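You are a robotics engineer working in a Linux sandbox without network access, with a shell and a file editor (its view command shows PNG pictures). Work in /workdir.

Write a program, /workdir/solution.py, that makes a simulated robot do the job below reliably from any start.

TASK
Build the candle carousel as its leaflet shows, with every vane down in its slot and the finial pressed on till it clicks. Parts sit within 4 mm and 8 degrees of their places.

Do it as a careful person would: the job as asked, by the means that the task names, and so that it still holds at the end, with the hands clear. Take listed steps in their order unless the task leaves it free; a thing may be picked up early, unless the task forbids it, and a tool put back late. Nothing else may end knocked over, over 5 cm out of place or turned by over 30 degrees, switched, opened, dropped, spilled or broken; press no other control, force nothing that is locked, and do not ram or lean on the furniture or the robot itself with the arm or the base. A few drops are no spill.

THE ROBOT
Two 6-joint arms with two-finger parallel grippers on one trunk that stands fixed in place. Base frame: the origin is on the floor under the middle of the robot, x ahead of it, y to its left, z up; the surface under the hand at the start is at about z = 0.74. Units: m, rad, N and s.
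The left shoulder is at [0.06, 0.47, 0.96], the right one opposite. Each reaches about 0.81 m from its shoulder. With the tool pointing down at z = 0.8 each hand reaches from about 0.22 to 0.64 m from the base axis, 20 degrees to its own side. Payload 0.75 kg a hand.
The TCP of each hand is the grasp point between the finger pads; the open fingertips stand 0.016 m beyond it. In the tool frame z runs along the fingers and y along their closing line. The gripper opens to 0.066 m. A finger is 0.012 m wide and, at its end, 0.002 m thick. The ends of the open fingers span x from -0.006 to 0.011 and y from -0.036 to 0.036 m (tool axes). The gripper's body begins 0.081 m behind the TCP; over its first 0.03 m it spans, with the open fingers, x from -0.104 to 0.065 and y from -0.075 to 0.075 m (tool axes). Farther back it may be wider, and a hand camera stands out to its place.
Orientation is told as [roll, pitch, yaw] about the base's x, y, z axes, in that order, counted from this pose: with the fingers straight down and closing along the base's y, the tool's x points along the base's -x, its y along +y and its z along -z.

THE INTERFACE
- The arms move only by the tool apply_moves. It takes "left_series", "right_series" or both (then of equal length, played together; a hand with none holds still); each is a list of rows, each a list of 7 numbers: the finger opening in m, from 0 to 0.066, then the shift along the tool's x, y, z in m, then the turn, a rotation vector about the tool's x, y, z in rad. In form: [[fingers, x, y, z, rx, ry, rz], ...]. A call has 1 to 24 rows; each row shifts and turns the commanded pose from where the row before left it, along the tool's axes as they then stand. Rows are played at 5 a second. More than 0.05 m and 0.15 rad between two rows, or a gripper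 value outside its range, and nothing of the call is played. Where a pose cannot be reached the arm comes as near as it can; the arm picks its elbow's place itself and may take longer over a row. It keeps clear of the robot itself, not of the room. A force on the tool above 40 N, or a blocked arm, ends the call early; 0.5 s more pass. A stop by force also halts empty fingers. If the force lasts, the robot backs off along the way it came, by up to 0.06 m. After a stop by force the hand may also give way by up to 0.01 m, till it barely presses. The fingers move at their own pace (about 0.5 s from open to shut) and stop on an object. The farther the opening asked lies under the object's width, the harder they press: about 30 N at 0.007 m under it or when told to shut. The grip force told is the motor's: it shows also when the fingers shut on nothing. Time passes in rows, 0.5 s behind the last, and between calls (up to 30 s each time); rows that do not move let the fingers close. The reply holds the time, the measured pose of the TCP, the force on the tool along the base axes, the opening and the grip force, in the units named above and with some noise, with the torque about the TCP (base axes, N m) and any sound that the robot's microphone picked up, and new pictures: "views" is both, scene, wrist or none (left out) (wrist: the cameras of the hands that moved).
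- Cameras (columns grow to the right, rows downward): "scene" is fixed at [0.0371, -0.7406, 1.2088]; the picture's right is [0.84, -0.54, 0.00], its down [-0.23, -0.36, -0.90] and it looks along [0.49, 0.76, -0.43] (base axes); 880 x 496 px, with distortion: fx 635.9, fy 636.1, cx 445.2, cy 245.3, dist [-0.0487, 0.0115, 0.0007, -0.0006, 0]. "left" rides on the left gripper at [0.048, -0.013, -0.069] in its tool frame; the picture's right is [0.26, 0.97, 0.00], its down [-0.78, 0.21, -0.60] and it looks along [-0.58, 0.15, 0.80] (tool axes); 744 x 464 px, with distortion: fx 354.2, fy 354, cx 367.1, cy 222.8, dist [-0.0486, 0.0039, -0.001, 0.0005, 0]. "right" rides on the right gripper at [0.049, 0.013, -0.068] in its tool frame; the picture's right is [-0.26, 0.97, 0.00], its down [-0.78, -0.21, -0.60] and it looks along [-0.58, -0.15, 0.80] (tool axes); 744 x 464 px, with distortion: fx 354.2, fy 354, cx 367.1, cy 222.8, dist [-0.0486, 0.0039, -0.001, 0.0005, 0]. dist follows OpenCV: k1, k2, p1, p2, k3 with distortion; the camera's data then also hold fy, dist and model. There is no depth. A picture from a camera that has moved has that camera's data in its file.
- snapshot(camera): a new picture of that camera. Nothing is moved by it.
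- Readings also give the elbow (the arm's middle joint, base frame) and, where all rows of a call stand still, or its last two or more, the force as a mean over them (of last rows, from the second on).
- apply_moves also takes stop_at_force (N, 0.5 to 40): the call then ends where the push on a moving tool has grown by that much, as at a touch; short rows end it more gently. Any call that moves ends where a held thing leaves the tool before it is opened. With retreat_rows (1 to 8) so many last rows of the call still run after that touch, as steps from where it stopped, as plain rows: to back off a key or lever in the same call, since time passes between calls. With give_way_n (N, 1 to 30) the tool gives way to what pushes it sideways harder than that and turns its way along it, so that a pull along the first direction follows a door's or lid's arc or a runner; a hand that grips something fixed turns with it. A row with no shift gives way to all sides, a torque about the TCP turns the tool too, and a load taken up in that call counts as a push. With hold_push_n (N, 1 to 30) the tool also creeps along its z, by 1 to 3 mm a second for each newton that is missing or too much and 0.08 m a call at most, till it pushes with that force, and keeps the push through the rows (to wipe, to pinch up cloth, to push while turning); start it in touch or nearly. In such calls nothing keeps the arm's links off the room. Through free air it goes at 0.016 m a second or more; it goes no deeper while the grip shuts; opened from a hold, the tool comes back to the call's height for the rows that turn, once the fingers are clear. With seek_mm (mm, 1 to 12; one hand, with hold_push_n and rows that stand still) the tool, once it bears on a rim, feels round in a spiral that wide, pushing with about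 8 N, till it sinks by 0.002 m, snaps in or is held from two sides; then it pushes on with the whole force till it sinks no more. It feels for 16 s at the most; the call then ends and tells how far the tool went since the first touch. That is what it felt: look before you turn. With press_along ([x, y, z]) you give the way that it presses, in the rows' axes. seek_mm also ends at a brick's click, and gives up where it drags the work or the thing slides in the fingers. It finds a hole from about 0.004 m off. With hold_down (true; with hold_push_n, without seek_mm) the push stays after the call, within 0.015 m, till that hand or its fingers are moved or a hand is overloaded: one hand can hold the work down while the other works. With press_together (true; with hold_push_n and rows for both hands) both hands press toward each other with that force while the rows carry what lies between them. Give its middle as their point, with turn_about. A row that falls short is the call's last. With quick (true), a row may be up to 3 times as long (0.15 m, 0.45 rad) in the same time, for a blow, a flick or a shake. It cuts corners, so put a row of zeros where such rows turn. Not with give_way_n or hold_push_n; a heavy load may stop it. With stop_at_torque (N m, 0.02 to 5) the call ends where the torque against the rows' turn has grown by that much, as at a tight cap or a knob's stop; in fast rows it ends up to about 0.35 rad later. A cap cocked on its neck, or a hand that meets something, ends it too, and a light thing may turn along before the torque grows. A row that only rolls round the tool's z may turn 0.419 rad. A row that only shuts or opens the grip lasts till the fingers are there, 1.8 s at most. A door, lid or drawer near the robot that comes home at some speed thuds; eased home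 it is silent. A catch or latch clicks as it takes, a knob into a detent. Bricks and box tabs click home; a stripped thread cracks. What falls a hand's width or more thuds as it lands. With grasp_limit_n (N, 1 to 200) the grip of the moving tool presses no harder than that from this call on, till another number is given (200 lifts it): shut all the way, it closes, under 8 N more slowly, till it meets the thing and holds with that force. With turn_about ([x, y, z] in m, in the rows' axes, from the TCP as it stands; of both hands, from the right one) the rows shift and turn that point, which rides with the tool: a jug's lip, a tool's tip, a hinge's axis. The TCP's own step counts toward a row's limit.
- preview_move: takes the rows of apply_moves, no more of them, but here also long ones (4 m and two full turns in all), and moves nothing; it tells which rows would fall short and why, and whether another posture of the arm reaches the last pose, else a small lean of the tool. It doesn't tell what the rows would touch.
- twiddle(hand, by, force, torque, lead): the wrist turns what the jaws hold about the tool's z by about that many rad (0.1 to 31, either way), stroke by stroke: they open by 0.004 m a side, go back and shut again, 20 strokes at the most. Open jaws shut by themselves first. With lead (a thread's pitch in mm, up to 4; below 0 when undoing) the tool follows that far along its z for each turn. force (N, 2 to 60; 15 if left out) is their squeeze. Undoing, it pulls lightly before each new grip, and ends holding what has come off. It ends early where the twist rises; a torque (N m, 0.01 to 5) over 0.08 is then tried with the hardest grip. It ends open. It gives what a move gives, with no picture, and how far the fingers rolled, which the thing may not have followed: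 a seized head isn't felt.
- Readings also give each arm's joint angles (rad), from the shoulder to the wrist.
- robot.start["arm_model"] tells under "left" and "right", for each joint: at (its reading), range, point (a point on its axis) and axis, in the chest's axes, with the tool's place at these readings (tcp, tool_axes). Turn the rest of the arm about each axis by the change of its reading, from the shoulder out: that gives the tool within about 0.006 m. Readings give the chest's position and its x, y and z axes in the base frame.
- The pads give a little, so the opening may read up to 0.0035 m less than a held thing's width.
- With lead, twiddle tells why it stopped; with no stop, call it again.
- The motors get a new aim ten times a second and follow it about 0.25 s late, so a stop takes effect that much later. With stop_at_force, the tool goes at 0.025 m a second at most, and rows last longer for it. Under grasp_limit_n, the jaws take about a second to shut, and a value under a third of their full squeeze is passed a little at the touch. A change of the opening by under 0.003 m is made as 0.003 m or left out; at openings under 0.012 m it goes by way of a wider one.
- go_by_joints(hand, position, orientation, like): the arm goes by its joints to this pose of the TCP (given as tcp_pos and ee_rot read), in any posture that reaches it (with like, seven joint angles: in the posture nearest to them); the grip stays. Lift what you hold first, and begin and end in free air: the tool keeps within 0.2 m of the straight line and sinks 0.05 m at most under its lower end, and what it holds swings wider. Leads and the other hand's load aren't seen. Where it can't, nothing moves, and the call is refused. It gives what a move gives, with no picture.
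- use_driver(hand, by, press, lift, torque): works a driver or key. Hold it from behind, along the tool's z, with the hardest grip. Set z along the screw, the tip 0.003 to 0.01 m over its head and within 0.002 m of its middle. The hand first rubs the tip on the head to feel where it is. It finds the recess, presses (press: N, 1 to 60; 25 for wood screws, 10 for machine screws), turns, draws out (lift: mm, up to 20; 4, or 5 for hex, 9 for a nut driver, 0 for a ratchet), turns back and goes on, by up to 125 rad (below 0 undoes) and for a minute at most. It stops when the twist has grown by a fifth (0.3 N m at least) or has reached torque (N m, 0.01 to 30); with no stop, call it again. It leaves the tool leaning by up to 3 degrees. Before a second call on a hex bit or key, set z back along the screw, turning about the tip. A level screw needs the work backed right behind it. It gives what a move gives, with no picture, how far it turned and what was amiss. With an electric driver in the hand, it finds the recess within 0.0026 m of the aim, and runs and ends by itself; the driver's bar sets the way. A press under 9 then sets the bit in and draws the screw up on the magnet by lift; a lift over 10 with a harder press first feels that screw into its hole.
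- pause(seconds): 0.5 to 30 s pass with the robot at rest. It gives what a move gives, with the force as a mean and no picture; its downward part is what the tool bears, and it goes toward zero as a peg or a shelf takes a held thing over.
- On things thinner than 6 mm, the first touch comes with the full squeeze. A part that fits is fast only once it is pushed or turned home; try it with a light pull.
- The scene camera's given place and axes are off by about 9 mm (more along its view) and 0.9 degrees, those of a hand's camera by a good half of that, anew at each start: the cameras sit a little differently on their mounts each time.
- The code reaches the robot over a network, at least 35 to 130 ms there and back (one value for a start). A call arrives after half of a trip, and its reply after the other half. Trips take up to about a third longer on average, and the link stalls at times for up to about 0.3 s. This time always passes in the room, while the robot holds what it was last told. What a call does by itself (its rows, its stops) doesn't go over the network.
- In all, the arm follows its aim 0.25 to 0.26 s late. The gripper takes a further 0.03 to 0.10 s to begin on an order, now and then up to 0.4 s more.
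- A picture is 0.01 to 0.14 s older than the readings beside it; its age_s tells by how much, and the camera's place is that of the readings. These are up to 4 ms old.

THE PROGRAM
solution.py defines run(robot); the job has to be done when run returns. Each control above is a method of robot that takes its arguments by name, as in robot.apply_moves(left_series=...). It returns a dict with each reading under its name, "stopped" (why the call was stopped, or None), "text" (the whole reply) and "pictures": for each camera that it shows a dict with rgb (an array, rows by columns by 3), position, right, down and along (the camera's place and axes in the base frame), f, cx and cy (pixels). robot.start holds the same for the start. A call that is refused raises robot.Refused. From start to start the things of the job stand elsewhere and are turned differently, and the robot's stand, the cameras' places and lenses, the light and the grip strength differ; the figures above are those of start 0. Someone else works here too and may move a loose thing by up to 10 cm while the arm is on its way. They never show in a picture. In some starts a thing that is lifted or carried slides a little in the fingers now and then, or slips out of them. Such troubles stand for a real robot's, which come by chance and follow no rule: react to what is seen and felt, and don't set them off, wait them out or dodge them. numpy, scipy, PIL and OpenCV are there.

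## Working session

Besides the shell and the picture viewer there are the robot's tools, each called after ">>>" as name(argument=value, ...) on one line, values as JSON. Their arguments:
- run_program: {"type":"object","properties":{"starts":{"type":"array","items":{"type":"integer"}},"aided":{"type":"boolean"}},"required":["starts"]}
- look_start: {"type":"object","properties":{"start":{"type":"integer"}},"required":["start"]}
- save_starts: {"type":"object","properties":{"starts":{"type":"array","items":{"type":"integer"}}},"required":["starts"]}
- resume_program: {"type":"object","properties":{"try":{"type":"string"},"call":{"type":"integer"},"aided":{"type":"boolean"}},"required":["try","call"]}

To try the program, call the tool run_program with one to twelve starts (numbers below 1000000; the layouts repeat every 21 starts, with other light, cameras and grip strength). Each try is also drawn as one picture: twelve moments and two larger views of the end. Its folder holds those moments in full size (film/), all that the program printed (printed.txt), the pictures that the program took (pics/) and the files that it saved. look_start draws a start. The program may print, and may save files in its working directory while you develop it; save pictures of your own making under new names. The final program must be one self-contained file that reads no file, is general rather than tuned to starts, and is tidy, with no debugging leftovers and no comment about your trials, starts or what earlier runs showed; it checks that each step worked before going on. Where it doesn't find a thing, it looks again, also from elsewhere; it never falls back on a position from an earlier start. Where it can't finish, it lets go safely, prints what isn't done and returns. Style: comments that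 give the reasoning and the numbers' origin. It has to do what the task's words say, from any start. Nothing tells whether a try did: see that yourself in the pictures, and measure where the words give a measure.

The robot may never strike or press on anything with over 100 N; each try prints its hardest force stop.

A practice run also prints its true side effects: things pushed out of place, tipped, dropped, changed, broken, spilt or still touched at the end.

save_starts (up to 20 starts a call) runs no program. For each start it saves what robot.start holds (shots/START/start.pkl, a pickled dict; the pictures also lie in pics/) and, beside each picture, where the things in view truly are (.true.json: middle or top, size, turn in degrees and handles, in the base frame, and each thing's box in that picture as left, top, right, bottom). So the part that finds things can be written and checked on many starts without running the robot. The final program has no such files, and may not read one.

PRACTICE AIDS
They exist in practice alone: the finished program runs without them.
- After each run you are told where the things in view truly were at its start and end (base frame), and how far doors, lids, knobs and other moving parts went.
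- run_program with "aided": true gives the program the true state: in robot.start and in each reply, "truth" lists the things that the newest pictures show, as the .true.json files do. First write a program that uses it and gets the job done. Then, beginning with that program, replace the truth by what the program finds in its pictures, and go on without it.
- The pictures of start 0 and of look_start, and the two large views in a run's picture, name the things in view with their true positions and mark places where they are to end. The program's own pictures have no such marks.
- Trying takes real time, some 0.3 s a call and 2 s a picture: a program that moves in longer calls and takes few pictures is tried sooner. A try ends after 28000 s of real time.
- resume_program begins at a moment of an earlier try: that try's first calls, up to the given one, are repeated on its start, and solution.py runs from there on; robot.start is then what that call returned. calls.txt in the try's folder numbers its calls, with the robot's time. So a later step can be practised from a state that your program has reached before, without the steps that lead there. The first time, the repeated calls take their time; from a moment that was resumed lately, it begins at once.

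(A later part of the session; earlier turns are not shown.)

```bash
cd /workdir; cat src/90_job.py
```

```text
# ---------------------------------------------------------------------------------------------
# The job
# ---------------------------------------------------------------------------------------------

class Step:
    """A step of the leaflet: parts of one kind go onto seats (poses in their support's frame).
    On their way down they meet the support at the heights `entries` above the seat; a turn
    puts them off there as much as a shift of `lever` times its angle."""

    def __init__(self, name, support, seats, entries, lever=.01):
        self.kind, self.support, self.lever = KINDS[name], support, lever
        self.seats, self.entries = np.array(seats, float).reshape(-1, 4, 4), np.array(entries) * MM
        self.seats[:, :3, 3] *= MM
        # Before it clicks, the finial stands 2 mm above its seat.
        self.clicks, self.within = name == 'finial', (1 if name == 'finial' else 2.2) * MM

    def nearest(self, seats, T):
        """The seat, turned as the part's symmetry allows, that is nearest to a pose in the support's frame."""
        options = (seats[:, None] @ self.kind.turns).reshape(-1, 4, 4)
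        return options[norm(between(options, T) * (30, 30, 30, 1, 1, 1)).argmin()]


STEPS = [Step('platter', 'base', shift([0, 0, 19]), [23]),
         Step('tree', 'platter', shift(TREE_PLACES), [10.2]),
         Step('post', 'base', shift(POST_PLACES), [16]),
         Step('beam', 'base', shift([0, 0, 141]), [43, 15], .06),
         Step('taper', 'base', shift(CUP_PLACES), [12]),
         Step('hub', 'platter', shift([0, 0, 147]) @ turn(2, 30 * DEG), [18]),
         Step('vane', 'hub', SLOT_PLACES[0::2], [13.1], .015),
         Step('vane', 'hub', SLOT_PLACES[1::2], [13.1], .015),
         Step('finial', 'hub', shift([0, 0, 22]), [8])]


class Mounting:
    """Puts a held part onto a seat, by what both hand cameras show of it and of its support."""

    def __init__(self, job, step, seat, part):
        self.job, self.rig, self.step, self.seat, self.part, self.hand = job, job.rig, step, seat, part, part.hand
        self.support, self.cameras = job.support(step), [part.hand]

    @property
    def point(self):
        return self.part.T[:3, 3]

    def tool_at(self, height):
        return shift(height * EZ) @ upright(self.support.T @ self.seat) @ inv(self.part.T)

    def off(self):
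        return between(self.support.T @ self.seat, self.rig.tool(self.hand) @ self.part.T)

    def look(self, slide=1.5 * MM, swivel=.05, wide=False):
        job, support, views, known = self.job, self.support, self.rig.look(*self.cameras), self.support.T
        others = {support: support_spread(support)}
        job.track(views, self.part, slide, swivel, others=others, wide=wide)
        if not support.kind.fixed and (wide or support.match < .6):
            job.relocate(support, views, self.hand)
            job.track(views, self.part, slide, swivel, others=others)
        if support.match < .45:
            job.place(support, known)
            raise Trouble('the %s is not to be seen clearly' % support.kind.name)
        return self.off()

    def approach(self):
        """Hold the part over its seat, and bring the other hand's camera to look from the side."""
        job, hand, other, T = self.job, self.hand, OTHER[self.hand], self.tool_at(0)
        job.go_home(other)
        job.go(hand, inverse(hand, self.tool_at(self.step.entries[0] + HOVER)))
        coming = [part[:2] for back in (0, BACK_OFF)
                  for part in arm_parts(hand, inverse(hand, T @ shift(-back * EZ)), job.grip_of(self.part).opening[0])]
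        mouth = np.vstack([circle(12, self.step.entries[0] / MM + h, n=8) for h in (0, 10)]) * MM
        eye = (self.rig.tool(hand) @ self.rig.calibration.eyes[hand])[:3, 3]
        for _ in range(3):
            q = job.vantage(other, apply(self.support.T @ self.seat, mouth), .15, [eye], coming)
            if q is not None and job.go(other, q, insist=False):
                self.cameras.append(other)
                break
        self.look(2 * MM, .1, wide=True)
        if norm(between(T, self.tool_at(0)) * (1, 1, 1, .04, .04, .01)) > 6 * MM:
            # It has slid on the way; the hand may have to stand quite otherwise now.
            route = job.route(self.step, self.seat[None], self.part)
            grips, (T,) = route.mounting(hand, job.grip_of(self.part))
            if grips.cost[0] >= NEVER or norm(between(T, self.tool_at(0))[3:]) > .05:
                raise Trouble('the %s has slid in the fingers' % self.part.kind.name)

    def enter(self, entry):
        """Line the part up just above an entry and let it down into it, till that works."""
        rig, hand = self.rig, self.hand
        for _ in range(7):
            for _ in range(3):
                # The last millimetres go along the shoulder's arc, so it starts from above on that arc.
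                arc = rig.arc(hand, self.point)
                goal = shift(3.5 * MM * arc / arc[2]) @ self.tool_at(entry - .5 * MM)
                if norm(between(rig.tool(hand), goal)[:3]) > 7 * MM:
                    rig.straight(hand, goal, 4 * MM)
                rig.settle(hand, goal, self.point, .5 * MM, 8, .25, self.step.lever)
                before = self.off()
                if norm((self.look(.7 * MM, .02) - before)[:2]) < .4 * MM:
                    break
            rig.sink(hand, self.point, self.off()[2] - entry + 6 * MM, learn=False)
            off = self.look()
            if off[2] < entry - 2.5 * MM and norm(off[:2]) < 3 * MM:
                return
            rig.sink(hand, self.point, off[2] - entry - 3 * MM, learn=False)
        raise Trouble('the %s does not go on' % self.part.kind.name)

    def lower(self):
        """Take the part down to its seat, and press lightly if it stays above it."""
        self.rig.straight(self.hand, self.tool_at(-1.5 * MM), 2.5 * MM, learn=False)
        for extra in (4, 9, 16, 0):
            gap = self.look()[2]
            if gap < 1.2 * MM or not extra:
                break
            self.rig.sink(self.hand, self.point, gap + extra * MM, learn=False)
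        if gap > 3 * MM:
            raise Trouble('the %s does not go down' % self.part.kind.name)

    def press_home(self, snaps):
        """Press the part on, a little harder each time, till it is heard to snap. The shaft would give
        way to any side, so the hand keeps over the place where it stood before."""
        rig, hand, seat = self.rig, self.hand, upright(self.support.T @ self.seat)
        for force in (2, 5, 8, 12, 16, 21, 26, 31):
            if rig.snaps == snaps:
                rig.press(hand, shift(self.off()[2] * EZ) @ seat @ inv(self.part.T), self.point, force)
                self.look()
        rig.press(hand, rig.tool(hand), self.point, 0)
        if rig.snaps == snaps and self.off()[2] > self.step.within:
            raise Trouble('the %s does not click' % self.part.kind.name)

    def run(self):
        job, rig, hand, part, support = self.job, self.rig, self.hand, self.part, self.support
        self.approach()
        untouched, snaps = support.T, rig.snaps
        try:
            for entry in self.step.entries:
                self.enter(entry)
            self.press_home(snaps) if self.step.clicks else self.lower()
        except Trouble:
            # What has snapped on is let go where it is; a pull would lift the hub with it.
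            if rig.snaps == snaps:
                if job.holds(hand):
                    rise = self.step.entries[0] + HOVER - self.off()[2]
                    rig.straight(hand, shift(rise * EZ) @ rig.tool(hand), 3 * MM, learn=False)
                raise
        finally:
            # The tower rights itself once nothing pushes it; only its spin stays.
            job.place(support, pose(swing(support.T[:3, 2], untouched[:3, 2]) @ support.T[:3, :3], untouched[:3, 3]))
        opening = job.grip_of(part).opening[0]
        part.T, part.hand = support.T @ self.seat, None
        job.let_go(hand, opening)
        if not job.confirm(self.step, part, rig.look(*self.cameras), hand):
            job.forget(part)
            raise Trouble('the %s does not sit in its place' % part.kind.name)


class Job(Hands):
    """Works through the leaflet."""

    MOST_TROUBLES = 30

    def __init__(self, robot):
        super().__init__(robot)
        self.shunned, self.trying, self.rest = [], None, np.eye(4)

    def support(self, step):
        return self.all_of(step.support)[0]

    def route(self, step, seats, part, wary=True):
        return Route(self.arms, step.kind, self.solids(part, wary=wary), self.support(step).T @ seats,
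                     step.entries[0], self.shunned)

    def free_seats(self, step):
        taken = [body.T[:3, 3] for body in self.all_of(step.kind.name) if body in self.mounted]
        return step.seats[[all(norm(T[:3, 3] - p) > 8 * MM for p in taken) for T in self.support(step).T @ step.seats]]

    def due(self):
        return next((step for step in STEPS if len(self.free_seats(step))), None)

    def seat_order(self, step):
        """The free seats; first those that would lose most by waiting until the others are taken."""
        seats, support, now, losses = self.free_seats(step), self.support(step), self.solids(), []
        for k, seat in enumerate(support.T @ seats if len(seats) > 1 else ()):
            later = Solids(now.placed + [(step.kind.shape, T) for T in support.T @ np.delete(seats, k, 0)])
            a, b = (sum(min(holding(solids, arm, step.kind, GRIPS[step.kind.name], seat, step.entries[0] + HOVER)[0].cost.min(), 5)
                        for arm in self.arms.values()) for solids in (now, later))
            losses.append(b - a + seat[0, 3])
        return seats[np.argsort(losses or [0])[::-1], None]

    def choose(self, step, seats):
        """The loose part that is easiest to take to a seat, with its hand, grip and tool pose; or None."""
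        plans = []
        for skewed, wary in ((False, True), (True, True), (True, False)):
            for part in self.loose(step.kind.name):
                route = self.route(step, seats, part, wary)
                cost, hand, chain, _ = route.plan({hand: route.picks(hand, part, skewed) for hand in HANDS})
                plans.append((cost + 2 * (not wary), part, hand, chain, route))
                if cost < 1.5:
                    break
            if min(plan[0] for plan in plans) < 7:
                break
        cost, part, hand, chain, route = min(plans, key=lambda plan: plan[0])
        if cost < NEVER:
            return part, hand, chain[0], route.holding(hand, chain[0], part.T, LIFT)[1][0]

    def confirm(self, step, part, views, hand):
        """Count a part as mounted if the views show it on a free seat, well within the task's limits."""
        support, seats = self.support(step), self.free_seats(step)
        T = inv(support.T) @ part.T
        self.measure(views, {support: support_spread(support)}, hand, 10)
        if not support.kind.fixed and support.match < .75:
            self.relocate(support, views, hand)
        part.T = support.T @ T
        for spread in (2.5 * MM, 1.5 * MM):
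            self.measure(views, {part: part.kind.spread(spread), support: support_spread(support)}, hand, 10)
        T = inv(support.T) @ part.T
        off = between(step.nearest(seats, T), T)
        if part.match > .55 and norm(off[:2]) < 3 * MM and off[2] < step.within and norm(off[3:5]) < 6 * DEG:
            self.mounted[part] = support
        return part in self.mounted

    def find_again(self, step):
        """Look for what was lost or never found; what was lost over its seat may well sit in it."""
        views = []
        for T in self.support(step).T @ self.free_seats(step):
            if step.kind.name in self.missing() and any(
                    norm(body.middle - apply(T, step.kind.shape.middle)) < .05 for body in self.lost):
                self.look_round(apply(T, step.kind.marks), views)
                part = refine(views, step.kind, [T], self.things)
                if part.match > .66:
                    self.things.append(part)
                    self.confirm(step, part, views, views[-1].hand)
        self.search(views)
        if len(self.free_seats(step)) and not self.loose(step.kind.name):
            raise Trouble('no %s is to be found' % step.kind.name)

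    def bring(self, step):
        """Take one part to one of the step's free seats, or as far as it can be taken for now."""
        part, order = self.load('left') or self.load('right'), self.seat_order(step)
        if part and part.kind is not step.kind:
            return self.put_down(part)
        if not part:
            if self.lost or not self.loose(step.kind.name):
                return self.find_again(step)
            k, choice = next(((k, choice) for k, seats in enumerate(order) if (choice := self.choose(step, seats))), (0, None))
            if not choice:
                self.look_closer(self.loose(step.kind.name))
                raise Trouble('no %s can be taken to its place' % step.kind.name)
            part, self.trying, order = choice[0], choice[3], order[k:]
            if not self.pick(*choice):
                self.trying = None
                raise Trouble('the %s has shifted' % step.kind.name)
        for seats in order:
            for _ in range(4):
                route, held = self.route(step, seats, part), self.grip_of(part)
                cost, hand, chain, T = route.plan({part.hand: held})
                if cost >= NEVER:
                    break
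                if len(chain) == 1:
                    self.trying = route.mounting(hand, held)[1][0]
                    seat = step.nearest(seats, inv(self.support(step).T) @ self.trying @ part.T)
                    return Mounting(self, step, seat, part).run()
                self.hand_over(part, T, *chain[:2])
        self.put_down(part)
        raise Trouble('the %s could not be taken to its place in that grip' % step.kind.name)

    def recover(self, trouble):
        """Take note of what went wrong, so that the next try is another one."""
        print('Trying again, since %s.' % trouble)
        if self.trying is not None:
            self.shunned.append(self.trying)
        for hand in HANDS:
            if self.load(hand) and not self.holds(hand):
                self.forget(self.load(hand))

    def inspect(self):
        """Look at the finished carousel from several sides; what isn't seen in its place is looked for anew."""
        parts, views = [body for body in self.mounted if body.kind.name in ('tree', 'taper', 'vane', 'finial')], []
        self.look_round(np.array([body.middle for body in parts]), views, 3)
        for name in ('platter', 'hub'):
            support, = self.all_of(name)
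            near = best_views(views, apply(support.T, support.kind.marks), 4)
            if near:
                self.measure(near, {support: 2 * support_spread(support)}, near[0].hand, 12)
                self.relocate(support, near, near[0].hand)
        for part in parts:
            others = [body for body in self.things if body is not part]
            seen, near = Body(part.shape, part.T), best_views(views, apply(part.T, part.kind.marks), 4, others)
            if near:
                fit(near, {seen: part.kind.spread(2 * MM)}, others, 8)
            if seen.points > 100 and seen.match < .4:
                self.forget(part)

    def build(self):
        """Do what is due till all is done and has been inspected."""
        troubles, inspected = 0, False
        while (step := self.due()) or not inspected:
            self.trying = None
            try:
                if step:
                    self.bring(step)
                else:
                    inspected = True
                    self.inspect()
            except Trouble as trouble:
                troubles += 1
                if troubles > self.MOST_TROUBLES:
                    raise
                self.recover(trouble)

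    def finish(self):
        """Put down what is still held, take the hands away and tell what is left to do."""
        for hand in HANDS:
            with suppress(Trouble):
                if self.load(hand) and self.holds(hand):
                    self.put_down(self.load(hand))
            with suppress(Trouble):
                self.go_home(hand)
        done = [body.kind.name for body in self.mounted]
        left = [name for name in dict.fromkeys(step.kind.name for step in STEPS) if done.count(name) < KINDS[name].count]
        print('Not done: %s.' % ', '.join(left) if left else 'The carousel is built.')


def run(robot):
    job = Job(robot)
    try:
        job.survey()
        job.build()
    except Trouble as trouble:
        print('Giving up, since %s.' % trouble)
    job.finish()
```

```bash
cd /workdir; cat src/85_watch.py src/87_hands.py
```

```text
# ---------------------------------------------------------------------------------------------
# Keeping track of the room
# ---------------------------------------------------------------------------------------------

# Postures of the left arm that show the table from many sides with every joint at varied angles,
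# which the calibration needs; the hand stays 0.2 m above the table. The right arm mirrors them.
SURVEY = np.array([
    [-.92, -.09, 1.85, .46, 1.55, 1.01], [.3, .07, 1.84, -.74, 1.56, .5], [-.29, .08, 1.67, .13, 1.08, 2.19],
    [-.41, .46, 1.01, -.18, 1.57, 2.26], [-.8, .47, 1.21, .7, 1.21, 2.07], [-.78, .31, 1.3, -.08, 1.36, 2.62],
    [.09, .09, 1.82, -.76, 1.06, -1.62], [-.81, -.49, 2.4, .64, .59, -2.2], [-.9, .09, 1.66, .05, .87, -1.07]])
# In these orders the arms are never in each other's way.
SURVEYS = {'left': SURVEY, 'right': SURVEY[[0, 8, 4, 7, 6, 2, 5, 3, 1]] * (-1, 1, 1, -1, 1, -1)}
# The part of the table that the arms can work on, a little above its top.
GROUND = np.stack(grid(np.linspace(.2, .78, 20), np.linspace(-.52, .52, 35), [TABLE + .02]), -1)


def upright(T):
    return pose(swing(T[:3, 2], EZ) @ T[:3, :3], T[:3, 3])


def lay_to_rest(body):
    """Put right what pictures leave open: no part stands on its tip, and what nearly stands, stands."""
    name, up = body.kind.name, body.T[2, 2]
    if name == 'beam' and abs(body.T[2, 0]) > .8:
        return
    if name == 'beam':
        body.T = body.T @ turned(5, 1, 180 * (up < 0))[0]
    elif up < -.9 and not body.kind.fold:
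        body.T = body.T @ body.kind.likes[1]
    if body.T[2, 2] > np.cos((20 if name == 'beam' and abs(body.T[2, 1]) < .03 else 9) * DEG) and name != 'vane':
        middle = shift(body.shape.middle)
        body.T = upright(body.T @ middle) @ inv(middle)


def support_spread(support):
    """The base is fixed; platter and hub spin freely and rock a little on their pins."""
    rock, spin = (.008, .01) if support.kind.fixed else (.015, .08)
    return np.array([1.5 * MM, 1.5 * MM, 1.5 * MM, rock, rock, spin])


class Watch:
    """The rig, and what it knows of the things around it."""

    def __init__(self, robot):
        self.rig, self.things, self.around, self.doubtful = Rig(robot), [], [], []
        self.arms, self.mounted, self.lost, self.base, self.mat = self.rig.arms, {}, [], None, None

    def load(self, hand):
        return next((body for body in self.things if body.hand == hand), None)

    def all_of(self, name):
        return [body for body in self.things if body.kind.name == name]

    def loose(self, name):
        return [body for body in self.all_of(name) if body not in self.mounted]

    def solids(self, without=None, arms=(), wary=True):
        """Everything that stands in the room, and the given arms with what they hold."""
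        placed = [(body.shape, body.pose(self.rig.stances))
                  for body in self.things + self.lost + self.around + wary * self.doubtful
                  if body is not without and body.hand in (None, *arms)]
        for hand in arms:
            placed += [part[:2] for part in arm_parts(hand, self.rig.joints(hand), self.arms[hand].stance.opening)]
        return Solids(placed)

    def go(self, hand, goal, insist=True):
        """Take an arm to a posture, round whatever is in its way; tells whether there was a way."""
        start, arm = self.rig.joints(hand), self.arms[hand]
        if travel(start, goal) < 3 * MM:
            return True
        for caution in (1, .6, .35, .15) if insist else (1,):
            way = find_way(arm, start, goal, self.solids(arms=[OTHER[hand]]), arm.stance.opening, self.load(hand), caution)
            if way:
                self.rig.fix_aim(hand)
                self.rig.follow({hand: paced(start, *way)})
                return True
        if insist:
            raise Trouble('there is no clear way for the %s arm' % hand)
        return False

    def go_home(self, hand):
        if travel(self.rig.joints(hand), HOME[hand]) > .03:
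            self.go(hand, HOME[hand])

    def vantage(self, hand, P, distance, seen_from=(), coming=()):
        """A posture from which a hand's camera sees most of the points P, from a new side; it
        leaves room for the shapes that are `coming`. None if there is no such posture."""
        arm, n, point = self.arms[hand], 6000, P.mean(0)
        azimuth, rise = DICE.uniform(-np.pi, np.pi, n), DICE.uniform(15, 80, n) * DEG
        far = distance * DICE.uniform(.9, 1.9, n)
        # The points are put a little above the picture's middle, clear of the camera's own fingers.
        eyes = (shift(point) @ turn(2, azimuth) @ turn(1, rise + np.pi / 2) @ shift(-np.outer(far, EZ))
                @ turn(2, DICE.uniform(-np.pi, np.pi, n)) @ turn(0, -.15))
        q = inverse(hand, eyes @ inv(self.rig.calibration.eyes[hand]))
        costs = awkwardness(arm, q) + 2 * far / distance + .7 * travel(q, self.rig.joints(hand))
        for eye in seen_from:
            apart = angle_between(eyes[:, :3, 3] - point, eye - point)
            costs += 4 * (1 - np.sin(apart)) ** 2 / len(seen_from) ** .5
        solids = Solids(self.solids(arms=[OTHER[hand]]).placed + list(coming))
        order = np.argsort(costs)[:min(250, (costs < NEVER).sum())]
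        order = order[solids.least_gap(arm_parts(hand, q[order], arm.stance.opening, self.load(hand))) >= ROOMY][:30]
        screens = [(shape, T, 0.) for shape, T in solids.placed[:len(solids.placed) - len(coming)]]
        for k in order:
            costs[k] += 6 * (1 - unhidden(P, eyes[k, :3, 3], screens).mean())
        return q[order[costs[order].argmin()]] if len(order) else None

    def survey(self):
        """Look round with both arms, calibrate them and find the kit."""
        rig = self.rig
        views = [rig.view(hand, rig.robot.start['pictures'][hand]) for hand in HANDS]
        for k in range(len(SURVEY) + 1):
            ends = {hand: (rig.joints(hand), np.vstack([SURVEYS[hand], HOME[hand]])[k]) for hand in HANDS}
            count = int(max(max(travel(a, b) / .033, abs(b - a).sum() / .12) for a, b in ends.values())) + 4
            along = .5 - .5 * np.cos(np.linspace(0, np.pi, count + 1)[1:, None])
            rig.follow({hand: a + (b - a) * along for hand, (a, b) in ends.items()})
            views += rig.look(*HANDS * (k < len(SURVEY)))
        rig.calibration.adjust(views, feature_tracks(views))
        rig.note(rig.reply)
        self.detect(views, GROUND, .62)
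        if not self.all_of('base'):
            raise Trouble('the base is not to be seen')
        self.base = self.all_of('base')[0]
        self.base.T = pose(turn(2, wrap(heading(self.base.T[:3, 0]), np.pi)), self.base.T[:3, 3])
        self.mounted[self.base], self.mat = None, find_mat(views, self.base)
        self.around, self.doubtful = surroundings(*self.mat, rig.calibration.cloud)
        self.search(views)
        # The posts come on pegs, which stay behind.
        self.around += [block((-.005, .005), (-.005, .005), (0, .016), post.T) for post in self.all_of('post') if post.T[2, 2] > .99]

    def missing(self):
        return [name for name, kind in KINDS.items() if len(self.all_of(name)) < kind.count]

    def detect(self, views, P, least):
        """Add what is missing of the kit, as far as the views show it over the points P."""
        volume = Volume(views, (*P.min(0)[:2] - .03, TABLE - .009), (*P.max(0)[:2] + .03, .9))
        for body in self.things:
            if body.hand is None:
                volume.explain(body)
        for name in self.missing():
            kind, standing = KINDS[name], [body for body in self.things if body.hand is None]
            tapers = np.array([body.T[:3, 3] for body in self.loose('taper')])
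            if name == 'taper rack' and len(tapers) == 4 and self.all_of('base'):
                # It is much hidden, but lies along the tapers that stand in it.
                along = np.linalg.svd(tapers - tapers.mean(0))[2][0]
                T = pose(turn(2, heading(along) + np.pi / 2), np.r_[tapers.mean(0)[:2], self.all_of('base')[0].T[2, 3]])
                found = [refine(views, kind, [T], standing, 2 * MM)]
                volume.explain(found[0])
            else:
                found = find(volume, views, kind, kind.count - len(self.all_of(name)), standing, least)
            for body in found:
                lay_to_rest(body)
            self.things += found

    def forget(self, body):
        """A part is not where it was thought to be. Till it is found, the arms keep clear of that place."""
        self.lost.append(Body(body.shape, body.pose(self.rig.stances)))
        self.things.remove(body)
        self.mounted.pop(body, None)
        for rider in [rider for rider, support in self.mounted.items() if support is body]:
            self.forget(rider)

    def look_round(self, P, views, times=3):
        """Add to the views till they show nearly all of the points P so many times, from near."""
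        def shown(view):
            eye = view.T[:3, 3]
            screens = view.grippers() + [(body.shape, body.pose(view.stances), 0.) for body in self.things if not body.hand]
            return view.contains(view.project(P), 20) & (norm(P - eye) < .38) & unhidden(P, eye, screens)

        near, lack = norm(P[:, None] - P) < .1, np.full(len(P), float(times)) - sum(map(shown, views))
        while (need := near @ np.maximum(lack, 0)).max() > .3 * near.sum(1).max():
            patch = near[need.argmax()]
            middle = P[patch].mean(0)
            eyes = [view.T[:3, 3] for view in best_views(views, P[patch], times)]
            # What no camera gets to see is given up after a few tries.
            lack[patch] -= .5
            for hand in sorted(HANDS, key=lambda hand: norm(SHOULDER[hand] - middle) + .3 * bool(self.load(hand))):
                q = self.vantage(hand, P[patch], .19, eyes)
                if q is not None and self.go(hand, q, insist=False):
                    views += self.rig.look(hand)
                    lack -= shown(views[-1]) * np.where(patch, .5, 1)
                    break

    def search(self, views):
        """Look for what is missing: where it was lost, then farther and farther round."""
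        for radius, times, least in ((.13, 4, .7), (.26, 3, .68), (99, 4, .58)):
            away = norm(GROUND[:, None, :2] - np.reshape([body.middle[:2] for body in self.lost], (-1, 2))).min(1, initial=9)
            P = GROUND[away < radius]
            if len(P) and self.missing():
                self.look_round(P, views, times)
                self.recheck(views)
                self.detect(views, GROUND[away < radius + .06], least)
        self.lost = []

    def look_closer(self, parts):
        views = []
        for part in parts:
            self.look_round(apply(part.T, part.kind.marks), views)
        self.recheck(views)

    def recheck(self, views):
        """Put right the loose parts that the views show, and forget those that are not there."""
        for body in [body for body in self.things if not (body in self.mounted or body.hand or body.kind.fixed)]:
            seen = refine(views, body.kind, [body.T], [other for other in self.things if other is not body], 2.5 * MM)
            if seen.points > 80 and seen.match > .62:
                body.T = seen.T
                lay_to_rest(body)
            elif seen.points > 120 and seen.match < .45:
                self.forget(body)

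    def measure(self, views, spreads, hand, reach=8):
        """Fit bodies for the use of one arm as it stands; what is mounted on them moves along."""
        before = {body: body.T for body in spreads}
        # The platter spins freely, and its trees show better than it does how far it has turned.
        riders = [(tree, body) for tree, body in self.mounted.items()
                  if tree.kind.name == 'tree' and body in spreads and tree not in spreads]
        poses = fit(views, spreads, self.things, reach, self.arms[hand].stance, riders)
        for body, T in before.items():
            if not body.kind.fold:
                # A round part's turn about its axis means nothing, and must not make a hand turn.
                body.T = pose(swing(T[:3, 2], body.T[:3, 2]) @ T[:3, :3], body.T[:3, 3])
            self.move_riders(body, body.T @ inv(T), spreads)
        return poses

    def relocate(self, support, views, hand):
        """Find the platter or the hub again when it may have spun farther than one fit follows."""
        riders = [rider for rider, below in self.mounted.items() if below is support and rider.kind.name != 'hub']
        others, start = [body for body in self.things if body not in riders], support.T

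        def fitted(angle):
            self.place(support, start @ turn(2, angle))
            self.measure(views, {support: 2 * support_spread(support)}, hand, 12)
            return np.mean([body.merit for body in [support] + riders * (support.kind.name == 'platter')]), support.T

        def shown(T):
            vanes = [Body(rider.shape, T @ inv(support.T) @ rider.T) for rider in riders]
            fit(views, {vane: KINDS['vane'].spread(1 * MM) for vane in vanes}, others, 6, self.arms[hand].stance)
            share = sum(vane.match * vane.points for vane in vanes) / (sum(vane.points for vane in vanes) + 80)
            return share - .04 * norm(between(start, T)[3:])

        if support.match < .75:
            self.place(support, max(map(fitted, np.arange(0, 360 / support.kind.fold, 15) * DEG), key=lambda fit: fit[0])[1])
        # The hub's six sides look alike; the vanes in it tell them apart.
        if support.kind.name == 'hub' and riders:
            self.place(support, max(support.T @ support.kind.turns, key=shown))

    def place(self, body, T):
        self.move_riders(body, T @ inv(body.T))
        body.T = T

    def move_riders(self, body, move, but=()):
        for rider, support in self.mounted.items():
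            if support is body and rider not in but:
                rider.T = move @ rider.T
                self.move_riders(rider, move, but)
# ---------------------------------------------------------------------------------------------
# Taking, passing and putting down parts
# ---------------------------------------------------------------------------------------------

def in_hand(body, slide, swivel):
    """How far a held part may be off: the pads centre and align it, but it may slide and swivel."""
    return carried_over(np.array([slide, .6 * MM, slide, .04, swivel, .04]), inv(body.T) @ shift(PADS))


# Slides (m) and swivels (rad) between the pads that are too large for one fit to follow.
SLIDES = shift(PADS) @ twist([np.eye(6)[k] * size * sign for k, size in ((0, .005), (2, .005), (4, .16))
                              for sign in (1, -1, 2, -2)]) @ shift(-PADS)


class Hands(Watch):
    """What the hands do with a part, each time with a check that it worked."""

    def holds(self, hand):
        return self.arms[hand].stance.opening > .4 * MM

    def grip_of(self, part):
        # The pads give by about 1.2 mm.
        return Grips.of(inv(part.T), self.arms[part.hand].stance.opening + 1.2 * MM)

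    def shut_on(self, hand, part, grip):
        width = self.rig.fingers(hand, 0)
        if not (self.holds(hand) and -5 * MM < width - grip.width[0] < 4 * MM):
            self.let_go(hand, max(grip.opening[0], width + 6 * MM))
            raise Trouble('the fingers did not get the %s' % part.kind.name)

    def let_go(self, hand, opening):
        self.rig.fingers(hand, opening)
        self.rig.straight(hand, self.rig.tool(hand) @ shift(-BACK_OFF * EZ), 5 * MM, learn=False)

    def track(self, views, part, slide, swivel, hand=None, others=None, wide=False):
        """Measure how a part lies in its hand, along with other bodies; gives the fitted poses."""
        hand, before = hand or part.hand, part.match

        def measured():
            return self.measure(views, {part: in_hand(part, slide, swivel), **(others or {})}, hand, 10)

        if not self.holds(part.hand):
            raise Trouble('the %s has slipped out' % part.kind.name)
        poses = measured()
        for _ in range(3 * (wide or part.match < .85 * before)):
            trials = [Body(part.shape, move @ part.T, part.hand) for move in [np.eye(4), *SLIDES]]
            for trial in trials:
                fit(views, {trial: in_hand(trial, 2 * MM, .08)}, [body for body in self.things if body is not part],
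                    6, self.arms[hand].stance)
            best = max(trials, key=lambda trial: trial.merit)
            if best.merit < trials[0].merit + .04:
                break
            part.T = best.T
            poses = measured()
        if part.match < .45:
            raise Trouble('the %s does not lie in the hand as expected' % part.kind.name)
        return poses

    def pick(self, part, hand, grip, T):
        """Take a loose part in a grip, with the tool at about T; False if it lies too far from there."""
        rig, arm, planned = self.rig, self.arms[hand], part.T
        self.go_home(OTHER[hand])
        rig.fingers(hand, grip.opening[0])
        # It looks from some way off first, in case the part has been moved, and again from near.
        stops = inverse(hand, shift(np.outer((.05, .025, 0), EZ)) @ T @ shift(-np.outer((2, 1.6, 1), BACK_OFF * EZ)))
        fit_for_use = ((awkwardness(arm, stops) < NEVER) & (abs(stops - stops[2]).max(1) < 1)
                       & (self.solids().least_gap(arm_parts(hand, stops, grip.opening[0])) > 12 * MM))
        views = []
        for q in [*stops[:2][fit_for_use[:2]][:1], stops[2]]:
            self.go(hand, q)
            views += rig.look(hand)
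            spread = part.kind.spread(2.5 * MM)
            spread[3:5] = np.minimum(spread[3:5], .02 if part.T[2, 2] > .9999 else 1)
            self.measure(views, {part: spread}, hand, 12)
            self.measure(views[-1:], {part: spread / 8}, hand, 4)
            if part.points > 30 and part.match < .55:
                self.forget(part)
                raise Trouble('the %s is not where it was' % part.kind.name)
        goal = part.T @ inv(planned) @ T
        if norm(between(T, goal) * (1, 1, 1, .03, .03, .03)) > 8 * MM:
            return False
        if norm(between(rig.tool(hand), goal)[:2]) > 2.5 * MM:
            rig.straight(hand, goal @ shift(-BACK_OFF * EZ), 4 * MM)
        rig.straight(hand, goal, 5 * MM)
        rig.settle(hand, goal, PADS, 1 * MM, 4)
        try:
            self.shut_on(hand, part, grip)
        except Trouble:
            self.forget(part)
            raise
        part.T, part.hand, self.rest = inv(grip.G[0]) @ grip.open_at[0] @ inv(rig.tool(hand)) @ part.T, hand, part.T
        rig.straight(hand, shift(LIFT * EZ) @ rig.tool(hand), 5 * MM, learn=False)
        self.track(rig.look(hand), part, 2 * MM, .12, wide=True)
        return True

    def hand_over(self, part, T, held, taken):
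        """Pass a part from the grip `held`, with that hand's tool at T, into the grip `taken`."""
        rig, giver, taker = self.rig, part.hand, OTHER[part.hand]
        self.go_home(taker)
        self.go(giver, inverse(giver, T))
        rig.fingers(taker, taken.opening[0])
        self.go(taker, inverse(taker, rig.tool(giver) @ part.T @ taken.G[0] @ shift(-BACK_OFF * EZ)))
        poses = self.track(rig.look(*HANDS), part, 1.5 * MM, .06, taker, wide=True)
        if pair_costs(self.grip_of(part), taken)[0] >= NEVER:
            raise Trouble('the %s has slid in the fingers' % part.kind.name)
        there = poses[self.arms[giver].stance] @ part.T
        rig.straight(taker, there @ taken.G[0], 5 * MM)
        rig.settle(taker, there @ taken.G[0], PADS, .7 * MM, 5)
        there = inv(rig.tool(taker)) @ there
        self.shut_on(taker, part, taken)
        part.T, part.hand = there, taker
        self.let_go(giver, held.opening[0])
        self.track(rig.look(*HANDS), part, 2 * MM, .12, wide=True)

    def put_down(self, part):
        """Set a held part down on a free place of the mat: upright, as it lay, or else anyhow."""
        rig, hand, held, (mat, deep, wide), n = self.rig, part.hand, self.grip_of(part), self.mat, 150
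        self.go_home(OTHER[hand])
        others = Solids((body.shape, body.T) for body in self.things if not body.hand)
        pointing_down = tool_turn(0, DICE.uniform(.2, 1, n), DICE.uniform(-np.pi, np.pi, n)) @ part.T
        for turned_so in (np.eye(4), self.rest, pointing_down):
            T = pose(turn(2, DICE.uniform(-np.pi, np.pi, n)) @ turned_so, np.zeros(3))
            T = T @ shift(-part.shape.middle)
            T[:, :3, 3] += apply(mat, DICE.uniform(-1, 1, (n, 3)) * (deep - .06, wide - .06, 0))
            T[:, 2, 3] += mat[2, 3] - apply(T, part.shape.corners)[..., 2].min(1)
            T = T[(others.gap(part.shape, T, .04) >= .04)
                  & (self.solids(part).gap(part.shape, shift(.012 * EZ) @ T) > 8 * MM)][:40]
            if len(T):
                grips, (T,) = holding(self.solids(part), self.arms[hand], part.kind, held, T, LIFT)
                if grips.cost[0] < NEVER:
                    break
        else:
            raise Trouble('there is no place to put the %s down' % part.kind.name)
        self.go(hand, inverse(hand, shift(LIFT * EZ) @ T))
        rig.straight(hand, shift(-2 * MM * EZ) @ T, 3 * MM, learn=False)
        part.T, part.hand = rig.tool(hand) @ part.T, None
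        self.forget(part)
        self.let_go(hand, held.opening[0])
```

```bash
cd /workdir; cat src/70_room.py src/75_grips.py src/80_plan.py
```

```text
# ---------------------------------------------------------------------------------------------
# Keeping clear of things
# ---------------------------------------------------------------------------------------------

NEVER = 1e3      # the cost of what cannot be done
ROOMY = .016     # clearances are not worked out beyond this
HOME = {hand: np.array([0, -.39, 1.75, 0, 1.3, 0]) for hand in HANDS}


class Solids:
    """The convex pieces of placed shapes, given as (shape, pose)."""

    def __init__(self, placed):
        self.placed = list(placed)
        self.planes = np.vstack([shape.planes @ inv(T) for shape, T in self.placed]).astype(np.float32)
        bounds = np.array([(P.min(0), P.max(0)) for shape, T in self.placed for P in (apply(T, h) for h in shape.hulls)])
        self.low, self.high = np.float32(bounds[:, 0]), np.float32(bounds[:, 1])

    def gap(self, shape, T, most=ROOMY):
        """How far a shape in each of the poses T stays from these solids."""
        if len(T) > 250:
            return np.concatenate([self.gap(shape, T[k:k + 250], most) for k in range(0, len(T), 250)])
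        points, centres, radii = shape.bunches
        gaps, centres, reach = np.full(len(T), most), np.float32(apply(T, centres)), np.float32(radii[:, None] + most)
        low, high = centres - reach, centres + reach
        # Boxes round all poses, then round each pose and each bunch, sort out what is far away.
        k = np.nonzero(((self.low < high.max((0, 1), initial=-9)) & (self.high > low.min((0, 1), initial=9))).all(1))[0]
        i, j = np.nonzero(((self.low[k] < high.max(1)[:, None]) & (self.high[k] > low.min(1)[:, None])).all(2))
        j, b = np.nonzero(((self.low[k := k[j], None] < high[i]) & (self.high[k, None] > low[i])).all(2))
        i, planes = i[j], self.planes[k[j]]
        near = ((planes[..., :3] @ centres[i, b, :, None])[..., 0] + planes[..., 3]).max(1) < reach[b, 0]
        i, b, planes = i[near], b[near], planes[near] @ np.float32(T[i[near]])
        np.minimum.at(gaps, i, (planes[..., :3] @ np.float32(points[b]).transpose(0, 2, 1) + planes[..., 3:]).max(1).min(1))
        return gaps

    def least_gap(self, parts):
        """The least gap of several shapes, given as (shape, poses, margin), for each set of poses."""
        gaps = np.full(len(parts[0][1]), ROOMY)
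        for shape, T, margin in parts:
            alive = gaps > -1 * MM
            gaps[alive] = np.minimum(gaps[alive], self.gap(shape, T[alive], ROOMY + margin) - margin)
        return gaps


def gripper_parts(T, opening):
    """The margins make up for the spacing of the feelers, and for what the model leaves out."""
    return [(finger, F, 0.) for finger, F in finger_poses(T, opening)] + [(PALM, T, 5 * MM)]


def arm_parts(hand, q, opening, load=None):
    frames = link_frames(hand, q)
    return (gripper_parts(frames[-1], opening) + [(link, frames[k], 12 * MM) for k, link in LINKS.items()]
            + ([(load.shape, frames[-1] @ load.T, 0.)] if load else []))


def awkwardness(arm, q):
    """The cost of postures. They keep some way from the joints' ends, from a stretched elbow and
    a straight wrist (where rows are ambiguous), and from folding the bracket onto the forearm."""
    read = q - arm.offsets
    spare = np.minimum(read - JOINT_LOW, JOINT_HIGH - read) - (.04, .02, .04, .08, .05, .08)
    fold = 2 - .35 * np.maximum(-np.cos(q[..., 5]), 0) - read[..., 4]
    slack = np.stack([spare.min(-1), read[..., 2] - .38, read[..., 4] - .16, fold], -1)
    cost = (np.maximum(1 - slack / (.12, .35, .3, .15), 0) ** 2).sum(-1) + .03 * (q[..., 3] ** 2 + q[..., 5] ** 2)
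    return np.where(slack.min(-1) > 0, cost, NEVER)


def tightness(gap, least=.8 * MM):
    """The cost of a small clearance."""
    return np.where(gap > least, 2.5 * np.maximum(1 - gap / (7 * MM), 0) ** 2, NEVER)


def travel(a, b):
    """About how far the hand goes between postures, from each joint's usual lever."""
    return norm((b - a) * (.5, .55, .45, .2, .22, .13))


def find_way(arm, start, goal, solids, opening, load, caution):
    """Postures that lead clear of the solids, and their clearances (a lazy roadmap); None if none do."""
    hand = arm.hand

    def gaps(q):
        return solids.least_gap(arm_parts(hand, q, opening, load))

    # Near a tight end the way may be as tight, but it has to open out from there.
    ends = np.array([start, goal])
    end_gaps = np.minimum(gaps(ends), ROOMY) - 1.5 * MM

    def wanted(q):
        return np.minimum((end_gaps + .12 * caution * travel(q[:, None], ends)).min(1), .004 + .008 * caution)

    def leg(a, b):
        q = np.linspace(a, b, int(travel(a, b) / .008) + 2)[1:]
        gap = gaps(q)
        return (q, gap) if (gap >= wanted(q)).all() else None

    legs = {(0, 1): leg(start, goal)}
    if legs[0, 1]:
        return legs[0, 1]
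    nodes = ends
    for count in (120, 400):
        along = np.clip(DICE.uniform(-.4, 1.4, (count, 1)), 0, 1)
        T = forward(hand, start + along * (goal - start) + DICE.normal(size=(count, 6)) * DICE.random((count, 1)) ** 2
                    * (.25, .1, .1, .6, .4, .6))
        # Ways mostly open upwards, towards the shoulder, or back along the fingers.
        back, up, out = DICE.random((3, count, 1)) ** 1.5
        away = back * unit(SHOULDER[hand] - T[:, :3, 3]) * (.15, .15, 0) + .22 * up * EZ - .08 * out * T[:, :3, 2]
        q = np.vstack([HOME[hand], inverse(hand, shift(away) @ T)])
        q = q[awkwardness(arm, q) < NEVER]
        nodes = np.vstack([nodes, q[gaps(q) >= wanted(q)]])
        lengths = travel(nodes[:, None], nodes) + .04
        for (a, b), found in legs.items():
            lengths[a, b] *= bool(found)
        for _ in range(count):
            before, chain = csgraph.dijkstra(lengths, indices=0, return_predecessors=True)[1], [1]
            while chain[0] > 0:
                chain.insert(0, before[chain[0]])
            if chain[0] < 0:
                break
            for a, b in zip(chain, chain[1:]):
                if (a, b) not in legs:
                    legs[a, b] = leg(nodes[a], nodes[b])
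                if not legs[a, b]:
                    lengths[a, b] = 0
                    break
            else:
                return [np.concatenate(column) for column in zip(*[legs[ab] for ab in zip(chain, chain[1:])])]
    return None


def paced(start, q, gaps):
    """One posture for each row: slow at the ends, at corners (which the lag cuts) and where it is tight."""
    q, gaps = np.vstack([start, q]), np.r_[gaps[0], gaps]
    steps = np.maximum(travel(q[:-1], q[1:]), 1e-9)
    way, s = np.diff(q, axis=0) / steps[:, None], np.r_[0, np.cumsum(steps)]
    bend = np.r_[2, travel(way[:-1], way[1:]), 2]
    speed = np.minimum(np.clip(2.6 * gaps, .006, .042), .004 + .006 / (bend + .1))
    speed[1:] = np.minimum(speed[1:], .13 / np.maximum(norm(way[:, 3:]) + abs(way[:, :3]).sum(1) / 2, 1e-6))
    speed = np.sqrt((speed ** 2 + 2 * .008 * abs(s[:, None] - s)).min(1))
    rows = np.r_[0, np.cumsum(2 * steps / (speed[:-1] + speed[1:]))]
    at = np.linspace(0, rows[-1], int(rows[-1]) + 2)[1:]
    return np.stack([np.interp(at, rows, column) for column in q.T], 1)
# ---------------------------------------------------------------------------------------------
# Ways to hold the parts
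# ---------------------------------------------------------------------------------------------

BACK_OFF = 25 * MM    # how far the open fingers come and go along their own length
PADS = np.array([3, 0, 10]) * MM   # where the pads meet a part, in the tool frame


def resemblance(A, B):
    """1 for equal tool poses, falling to 0 at about 23 mm or 35 degrees between them."""
    return np.maximum(1 - norm(norm((A - B)[..., :3, :] * (1, 0, 1, 30))) / .7, 0)


class Grips:
    """Poses of the tool in a part's frame: `G` as it holds the part and `open_at` before the fingers
    shut. Each has the width between the pads, the opening with which they come, and a cost."""

    def __init__(self, G, open_at, width, opening, cost):
        self.G, self.open_at, self.width, self.opening, self.cost = G, open_at, width, opening, cost

    @classmethod
    def of(cls, G, width, cost=0.):
        G = np.reshape(G, (-1, 4, 4))
        width, cost = (np.broadcast_to(a, len(G)) for a in (width, cost))
        # Openings under 12 mm are not set directly; 4 mm a side are well beyond the arm's scatter.
        return cls(G, G, width, np.clip(width + 8 * MM, 13 * MM, OPEN), cost)

    @classmethod
    def joined(cls, sets):
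        return cls(*map(np.concatenate, zip(*[vars(grips).values() for grips in sets])))

    def __len__(self):
        return len(self.G)

    def __getitem__(self, index):
        return Grips(*[a[np.atleast_1d(index)] for a in vars(self).values()])

    def turned(self, turns):
        """Each grip after each of the turns of the part."""
        return Grips(*[(turns @ a[:, None]).reshape(-1, 4, 4) if a.ndim > 1 else a.repeat(len(turns))
                       for a in vars(self).values()])

    def priced(self, cost):
        return Grips(self.G, self.open_at, self.width, self.opening, np.minimum(cost, NEVER))

    def best(self, count):
        """The cheapest ones, but not many that are alike."""
        chosen, costs = [], self.cost.copy()
        while len(chosen) < count and costs.min(initial=NEVER) < NEVER:
            chosen.append(costs.argmin())
            costs = np.maximum(costs, self.cost + 3 * resemblance(self.G, self.G[chosen[-1]]))
            costs[chosen] = NEVER
        return self[np.array(chosen, int)]

    def room(self, shape):
        """How near the part comes to the open fingers on their way in."""
        part = Solids([(shape, np.eye(4))])
        return np.min([part.least_gap(gripper_parts(self.open_at @ shift(-back * BACK_OFF * EZ), self.opening))
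                       for back in (0, .5, 1)], 0)

    def skewed(self, shape, count):
        """Grips that come up to 35 degrees askew; a light part swings into line as the pads shut."""
        grips = self[DICE.integers(len(self), size=count)]
        skews = unit(DICE.normal(size=(count, 3)) * (1, 0, 1)) * DICE.uniform(8, 35, (count, 1)) * DEG
        grips.open_at = grips.G @ shift(PADS) @ pose(rotation(skews), np.zeros(3)) @ shift(-PADS)
        grips.opening = np.minimum(grips.opening + .03 * norm(skews), OPEN)
        grips.cost = grips.cost + .5 + 8 * norm(skews) ** 2
        return grips[grips.room(shape) > 2 * MM]


def pinches(point, width, cost, T=np.eye(4), sides=(0,), depths=(9,), step=7.5):
    """Grips that close on a point (mm) along the y axis of T, coming from all round that axis;
    `depths` are the point's z in the tool frame, where the fingers end at 16."""
    roll, side, depth = grid(np.arange(0, 360, step) * DEG, np.array(sides) * DEG, depths)
    G = shift(np.array(point) * MM) @ T @ turn(1, roll) @ turn(2, side) @ shift(-np.outer(depth, MM * EZ) - PADS * EX)
    return Grips.of(G, width * MM, cost + .15 * (depth - 9))


def grips_on(shape, *spots):
    """Those of the pinches in which nothing but the pads comes near the part."""
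    grips = Grips.joined(spots)
    touch = Solids([(shape, np.eye(4))]).least_gap(gripper_parts(grips.G, grips.width))
    return grips[(grips.room(shape) > .9 * MM) & (touch > -.4 * MM)]


BOTH = (0, 180)
ON_BLADE = pose(BLADE @ turn(0, 90 * DEG), np.zeros(3))
GRIPS = {
    'platter': grips_on(PLATTER, *[pinches((0, 0, z), 6, cost, turn(2, a * DEG), step=15)
                                   for z, cost in ((100, 0), (70, .2), (140, .6)) for a in range(0, 120, 15)]),
    'tree': grips_on(TREE, pinches((0, 0, 16.5), 26, 0, depths=(9, 12)), pinches((0, 0, 4.5), 16.8, 1, depths=(11.5,)),
                     pinches((0, 0, 28.5), 20.8, 2.5, depths=(11,)), pinches((0, 0, 40.5), 14.8, 3, depths=(11,))),
    'post': grips_on(POST, pinches((0, 0, 88), 15, .1), pinches((0, 0, 60), 15, 0), pinches((0, 0, 10), 24, 1)),
    'beam': grips_on(BEAM, *[pinches((0, y, 5), 22, y / 40, turn(2, 90 * DEG), BOTH, (11, 13)) for y in (0, 25, 50)]),
    'taper': grips_on(TAPER, *[pinches((0, 0, z), 12.8, cost, depths=(9, 12)) for z, cost in ((54, 0), (32, .1), (10, 1))]),
    'hub': grips_on(HUB, pinches((0, 0, 12), 54, 0, turn(2, 90 * DEG), BOTH)),
    'vane': grips_on(VANE, pinches((4.6, 0, 10.5), 6.2, 0, sides=BOTH, depths=(9, 12)),
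                     pinches((0, 0, -6.5), 4.1, 1.5, sides=BOTH, depths=(11,), step=15),
                     pinches((8.5, 0, 8.85), 17.7, 1.5, turn(0, 90 * DEG), BOTH, (13,), 15),
                     *[pinches((x, 0, 11.9), 2.2, x / 60, ON_BLADE, BOTH, (11,)) for x in (32, 50, 68)]),
    'finial': grips_on(FINIAL, pinches((0, 0, 30), 18.2, 0, depths=(10, 12.5)), pinches((0, 0, 5), 14.2, .5, depths=(12,))),
}
# ---------------------------------------------------------------------------------------------
# Planning: which hand takes a part how, and whether it has to change hands on its way
# ---------------------------------------------------------------------------------------------

LIFT = 30 * MM     # a part is lifted straight up by this much
HOVER = 12 * MM    # and brought to this height above what it goes onto
HANDOVER = 3.      # the cost of changing hands


def holding(solids, arm, kind, grips, poses, rise):
    """The grips, priced with the least cost of holding a part in one of the poses (coming or
    going with open fingers, and rising or sinking with the part); and the tool's poses then."""
    T = (np.reshape(poses, (-1, 1, 4, 4)) @ kind.turns).reshape(-1, 4, 4) @ grips.open_at[:, None]
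    steps = [(0, 0), (0, 1), (1, 0), (.5, 0), (0, .5)]

    def posture(T, back, up):
        return inverse(arm.hand, shift(up * rise * EZ) @ T @ shift(-back * BACK_OFF * EZ))

    # The postures are judged first; a wrist that lies this low would put the palm into the table.
    costs = np.where(T[..., 2, 3] - .1 * T[..., 2, 2] > TABLE + .04, 0, NEVER)
    for back, up in steps[:3]:
        alive = costs < NEVER
        q = posture(T[alive], back, up)
        if back == up:
            there = np.zeros(costs.shape + (6,))
            there[alive] = q
        costs[alive] = np.maximum(costs[alive], awkwardness(arm, q) + NEVER * (abs(q - there[alive]).max(1) > .7))
    # Then the clearances, for each grip only as long as it may still gain by another pose.
    order, totals = np.argsort(costs, 1), np.full(costs.shape, NEVER)
    for some in np.split(order, (2, 6, 16), axis=1):
        i, j = np.nonzero(np.take_along_axis(costs, some, 1) < totals.min(1, keepdims=True) - .3)
        j, gaps = some[i, j], np.full(len(i), ROOMY)
        for back, up in steps:
            opening = (grips.width if up else grips.opening)[i]
            gaps = np.minimum(gaps, solids.least_gap(arm_parts(arm.hand, posture(T[i, j], back, up), opening)))
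            i, j, gaps = (a[tightness(gaps) < NEVER] for a in (i, j, gaps))
        totals[i, j] = costs[i, j] + tightness(gaps)
    return grips.priced(grips.cost + totals.min(1)), T[np.arange(len(T)), totals.argmin(1)]


def pair_costs(held, grips):
    """The cost of coming into each of the grips while the other hand has the part in `held`."""
    D = inv(held.G[0]) @ grips.G
    # The hands need room for their bodies; so they have to come from different sides.
    apart = np.arccos(np.clip(D[:, 2, 2], -1, 1))
    alive, gaps = np.nonzero(apart > 55 * DEG)[0], np.full(len(grips), ROOMY)
    giver = Solids((shape, T) for opening, back in ((held.width, 0), (held.opening, 0), (held.opening, BACK_OFF))
                   for shape, T, _ in gripper_parts(shift(-back * EZ), opening[0]))
    for back in (0, BACK_OFF):
        parts = gripper_parts(D[alive] @ shift(-back * EZ), grips.opening[alive])
        gaps[alive] = np.minimum(gaps[alive], giver.least_gap(parts[::-1]))
        alive = alive[gaps[alive] > 2 * MM]
    costs = np.full(len(grips), NEVER)
    costs[alive] = tightness(gaps[alive] - 1.2 * MM) + grips.cost[alive] + held.cost[0] + HANDOVER
    return costs


class Route:
    """Plans the way of one part to one of the seats, past solids among which it isn't counted.
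    Tool poses like the `shunned` ones, in which something has gone wrong, cost more."""

    def __init__(self, arms, kind, solids, seats, depth, shunned):
        self.arms, self.kind, self.solids, self.seats, self.rise = arms, kind, solids, seats, depth + HOVER
        self.shunned = shunned
        self.turns = kind.turns[::1 if kind.fold else 3]
        self.grips, self.known_ends, self.known_stands = GRIPS[kind.name], {}, {}

    def holding(self, hand, grips, poses, rise):
        grips, T = holding(self.solids, self.arms[hand], self.kind, grips, poses, rise)
        return grips.priced(grips.cost + sum(2 * resemblance(T, S) for S in self.shunned)), T

    def picks(self, hand, part, skewed):
        grips = self.grips
        if skewed:
            grips = Grips.joined([grips, grips.skewed(part.shape, 3000 if self.kind.fold else 600)])
        return self.holding(hand, grips, part.T, LIFT)[0].best(100)

    def mounting(self, hand, grips):
        return self.holding(hand, Grips.of(grips.G, grips.width, grips.cost), self.seats, self.rise)

    def ends(self, hand):
        """The best grips in which a hand can mount the part."""
        if hand not in self.known_ends:
            self.known_ends[hand] = self.mounting(hand, self.grips)[0].best(24)
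        return self.known_ends[hand]

    def stands(self, hand):
        """Random tool poses in which a hand can hold out a part to the other one, with their costs."""
        if hand not in self.known_stands:
            side, n = np.sign(SHOULDER[hand][1]), 9000
            T = shift(DICE.uniform((.3, -.2, .84), (.52, .2, 1.12), (n, 3))) @ tool_turn(
                side * DICE.uniform(-2.4, .3, n), np.arccos(DICE.uniform(-.6, 1, n)), DICE.uniform(-np.pi, np.pi, n))
            q, away = inverse(hand, T), inverse(hand, T @ shift(-BACK_OFF * EZ))
            # What slips from a low hold does not bounce far.
            costs = awkwardness(self.arms[hand], np.array([q, away])).max(0) + 4 * (T[:, 2, 3] - .84)
            good = np.nonzero(costs < 2.5)[0]
            self.known_stands[hand] = T[good], costs[good]
        return self.known_stands[hand]

    def meeting(self, hand, held, taken):
        """The cost and the giver's tool pose for passing the part from one grip into another."""
        T, costs = self.stands(hand)
        U = T @ inv(held.G[0]) @ taken.G[0]
        q, p = inverse(hand, T), [inverse(OTHER[hand], U @ shift(-back * EZ)) for back in (0, BACK_OFF)]
        costs = costs + awkwardness(self.arms[OTHER[hand]], np.array(p)).max(0) + NEVER * (abs(p[0] - p[1]).max(1) > .5)
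        order = np.argsort(costs)[:40]
        order = order[costs[order] < NEVER]
        load = Body(self.kind.shape, inv(held.G[0]))
        order = order[self.solids.least_gap(arm_parts(hand, q[order], held.opening[0], load)) >= ROOMY]
        order = order[self.solids.least_gap(arm_parts(OTHER[hand], p[0][order], taken.opening[0])) >= ROOMY]
        for k in order[:4]:
            giver, taker = arm_parts(hand, q[k], 0.), arm_parts(OTHER[hand], np.array(p)[:, k], 0.)
            if min(Solids(part[:2] for part in giver[3:]).least_gap(taker).min(),
                   Solids(part[:2] for part in giver).least_gap(taker[3:]).min()) >= ROOMY:
                return costs[k], T[k]
        return NEVER, None

    def by_one_handover(self, hand, held):
        """Chains of grips with their costs, leaving out that of the meetings."""
        ends = self.ends(OTHER[hand]).turned(self.turns)
        costs = np.array([pair_costs(held[a], ends) for a in range(len(held))])
        for a, b in zip(*np.unravel_index(np.argsort(costs, None), costs.shape)):
            yield costs[a, b], (held[a], ends[b])

    def by_two_handovers(self, hand, held):
        turns, ends = self.turns, self.ends(hand).best(8)
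        relay = self.grips.best(150 if self.kind.fold else 50).turned(turns)
        if len(ends):
            first, second = (np.array([pair_costs(grips[k], relay) for k in range(len(grips))]) for grips in (held, ends))
            first, second = (costs.reshape(len(costs), -1, len(turns)).swapaxes(0, 1) for costs in (first, second))
            total = first.min((1, 2)) + second.min((1, 2))
            for c in np.argsort(total):
                (a, s), (b, t) = (np.unravel_index(costs[c].argmin(), costs.shape[1:]) for costs in (first, second))
                last = ends[b].turned(turns[None, s] @ inv(turns[t]))
                yield total[c], (held[a], relay[c * len(turns) + s], last)

    def plan(self, sources):
        """The cheapest way on from the grips that each hand has or can get.

        Gives the cost, the hand, its chain of grips and the giver's tool pose at the first handover."""
        best = NEVER, None, (), None
        for hand, held in sources.items():
            direct = held.priced(self.mounting(hand, held)[0].cost).best(1)
            if len(direct) and direct.cost[0] < best[0]:
                best = direct.cost[0], hand, (direct,), None
        for count, chains, most in ((1, self.by_one_handover, 16), (2, self.by_two_handovers, 8)):
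            for hand, held in sources.items():
                if len(held) and held.cost.min() + count * (HANDOVER + 1) < best[0]:
                    for cost, chain in itertools.islice(chains(hand, held.best(most)), 60):
                        if cost + count >= best[0]:
                            break
                        meetings = []
                        for giver, a, b in zip((hand, OTHER[hand]), chain, chain[1:]):
                            if cost < best[0]:
                                meetings.append(self.meeting(giver, a, b))
                                cost += meetings[-1][0]
                        if cost < best[0]:
                            best = cost, hand, chain, meetings[0][1]
        return best
```

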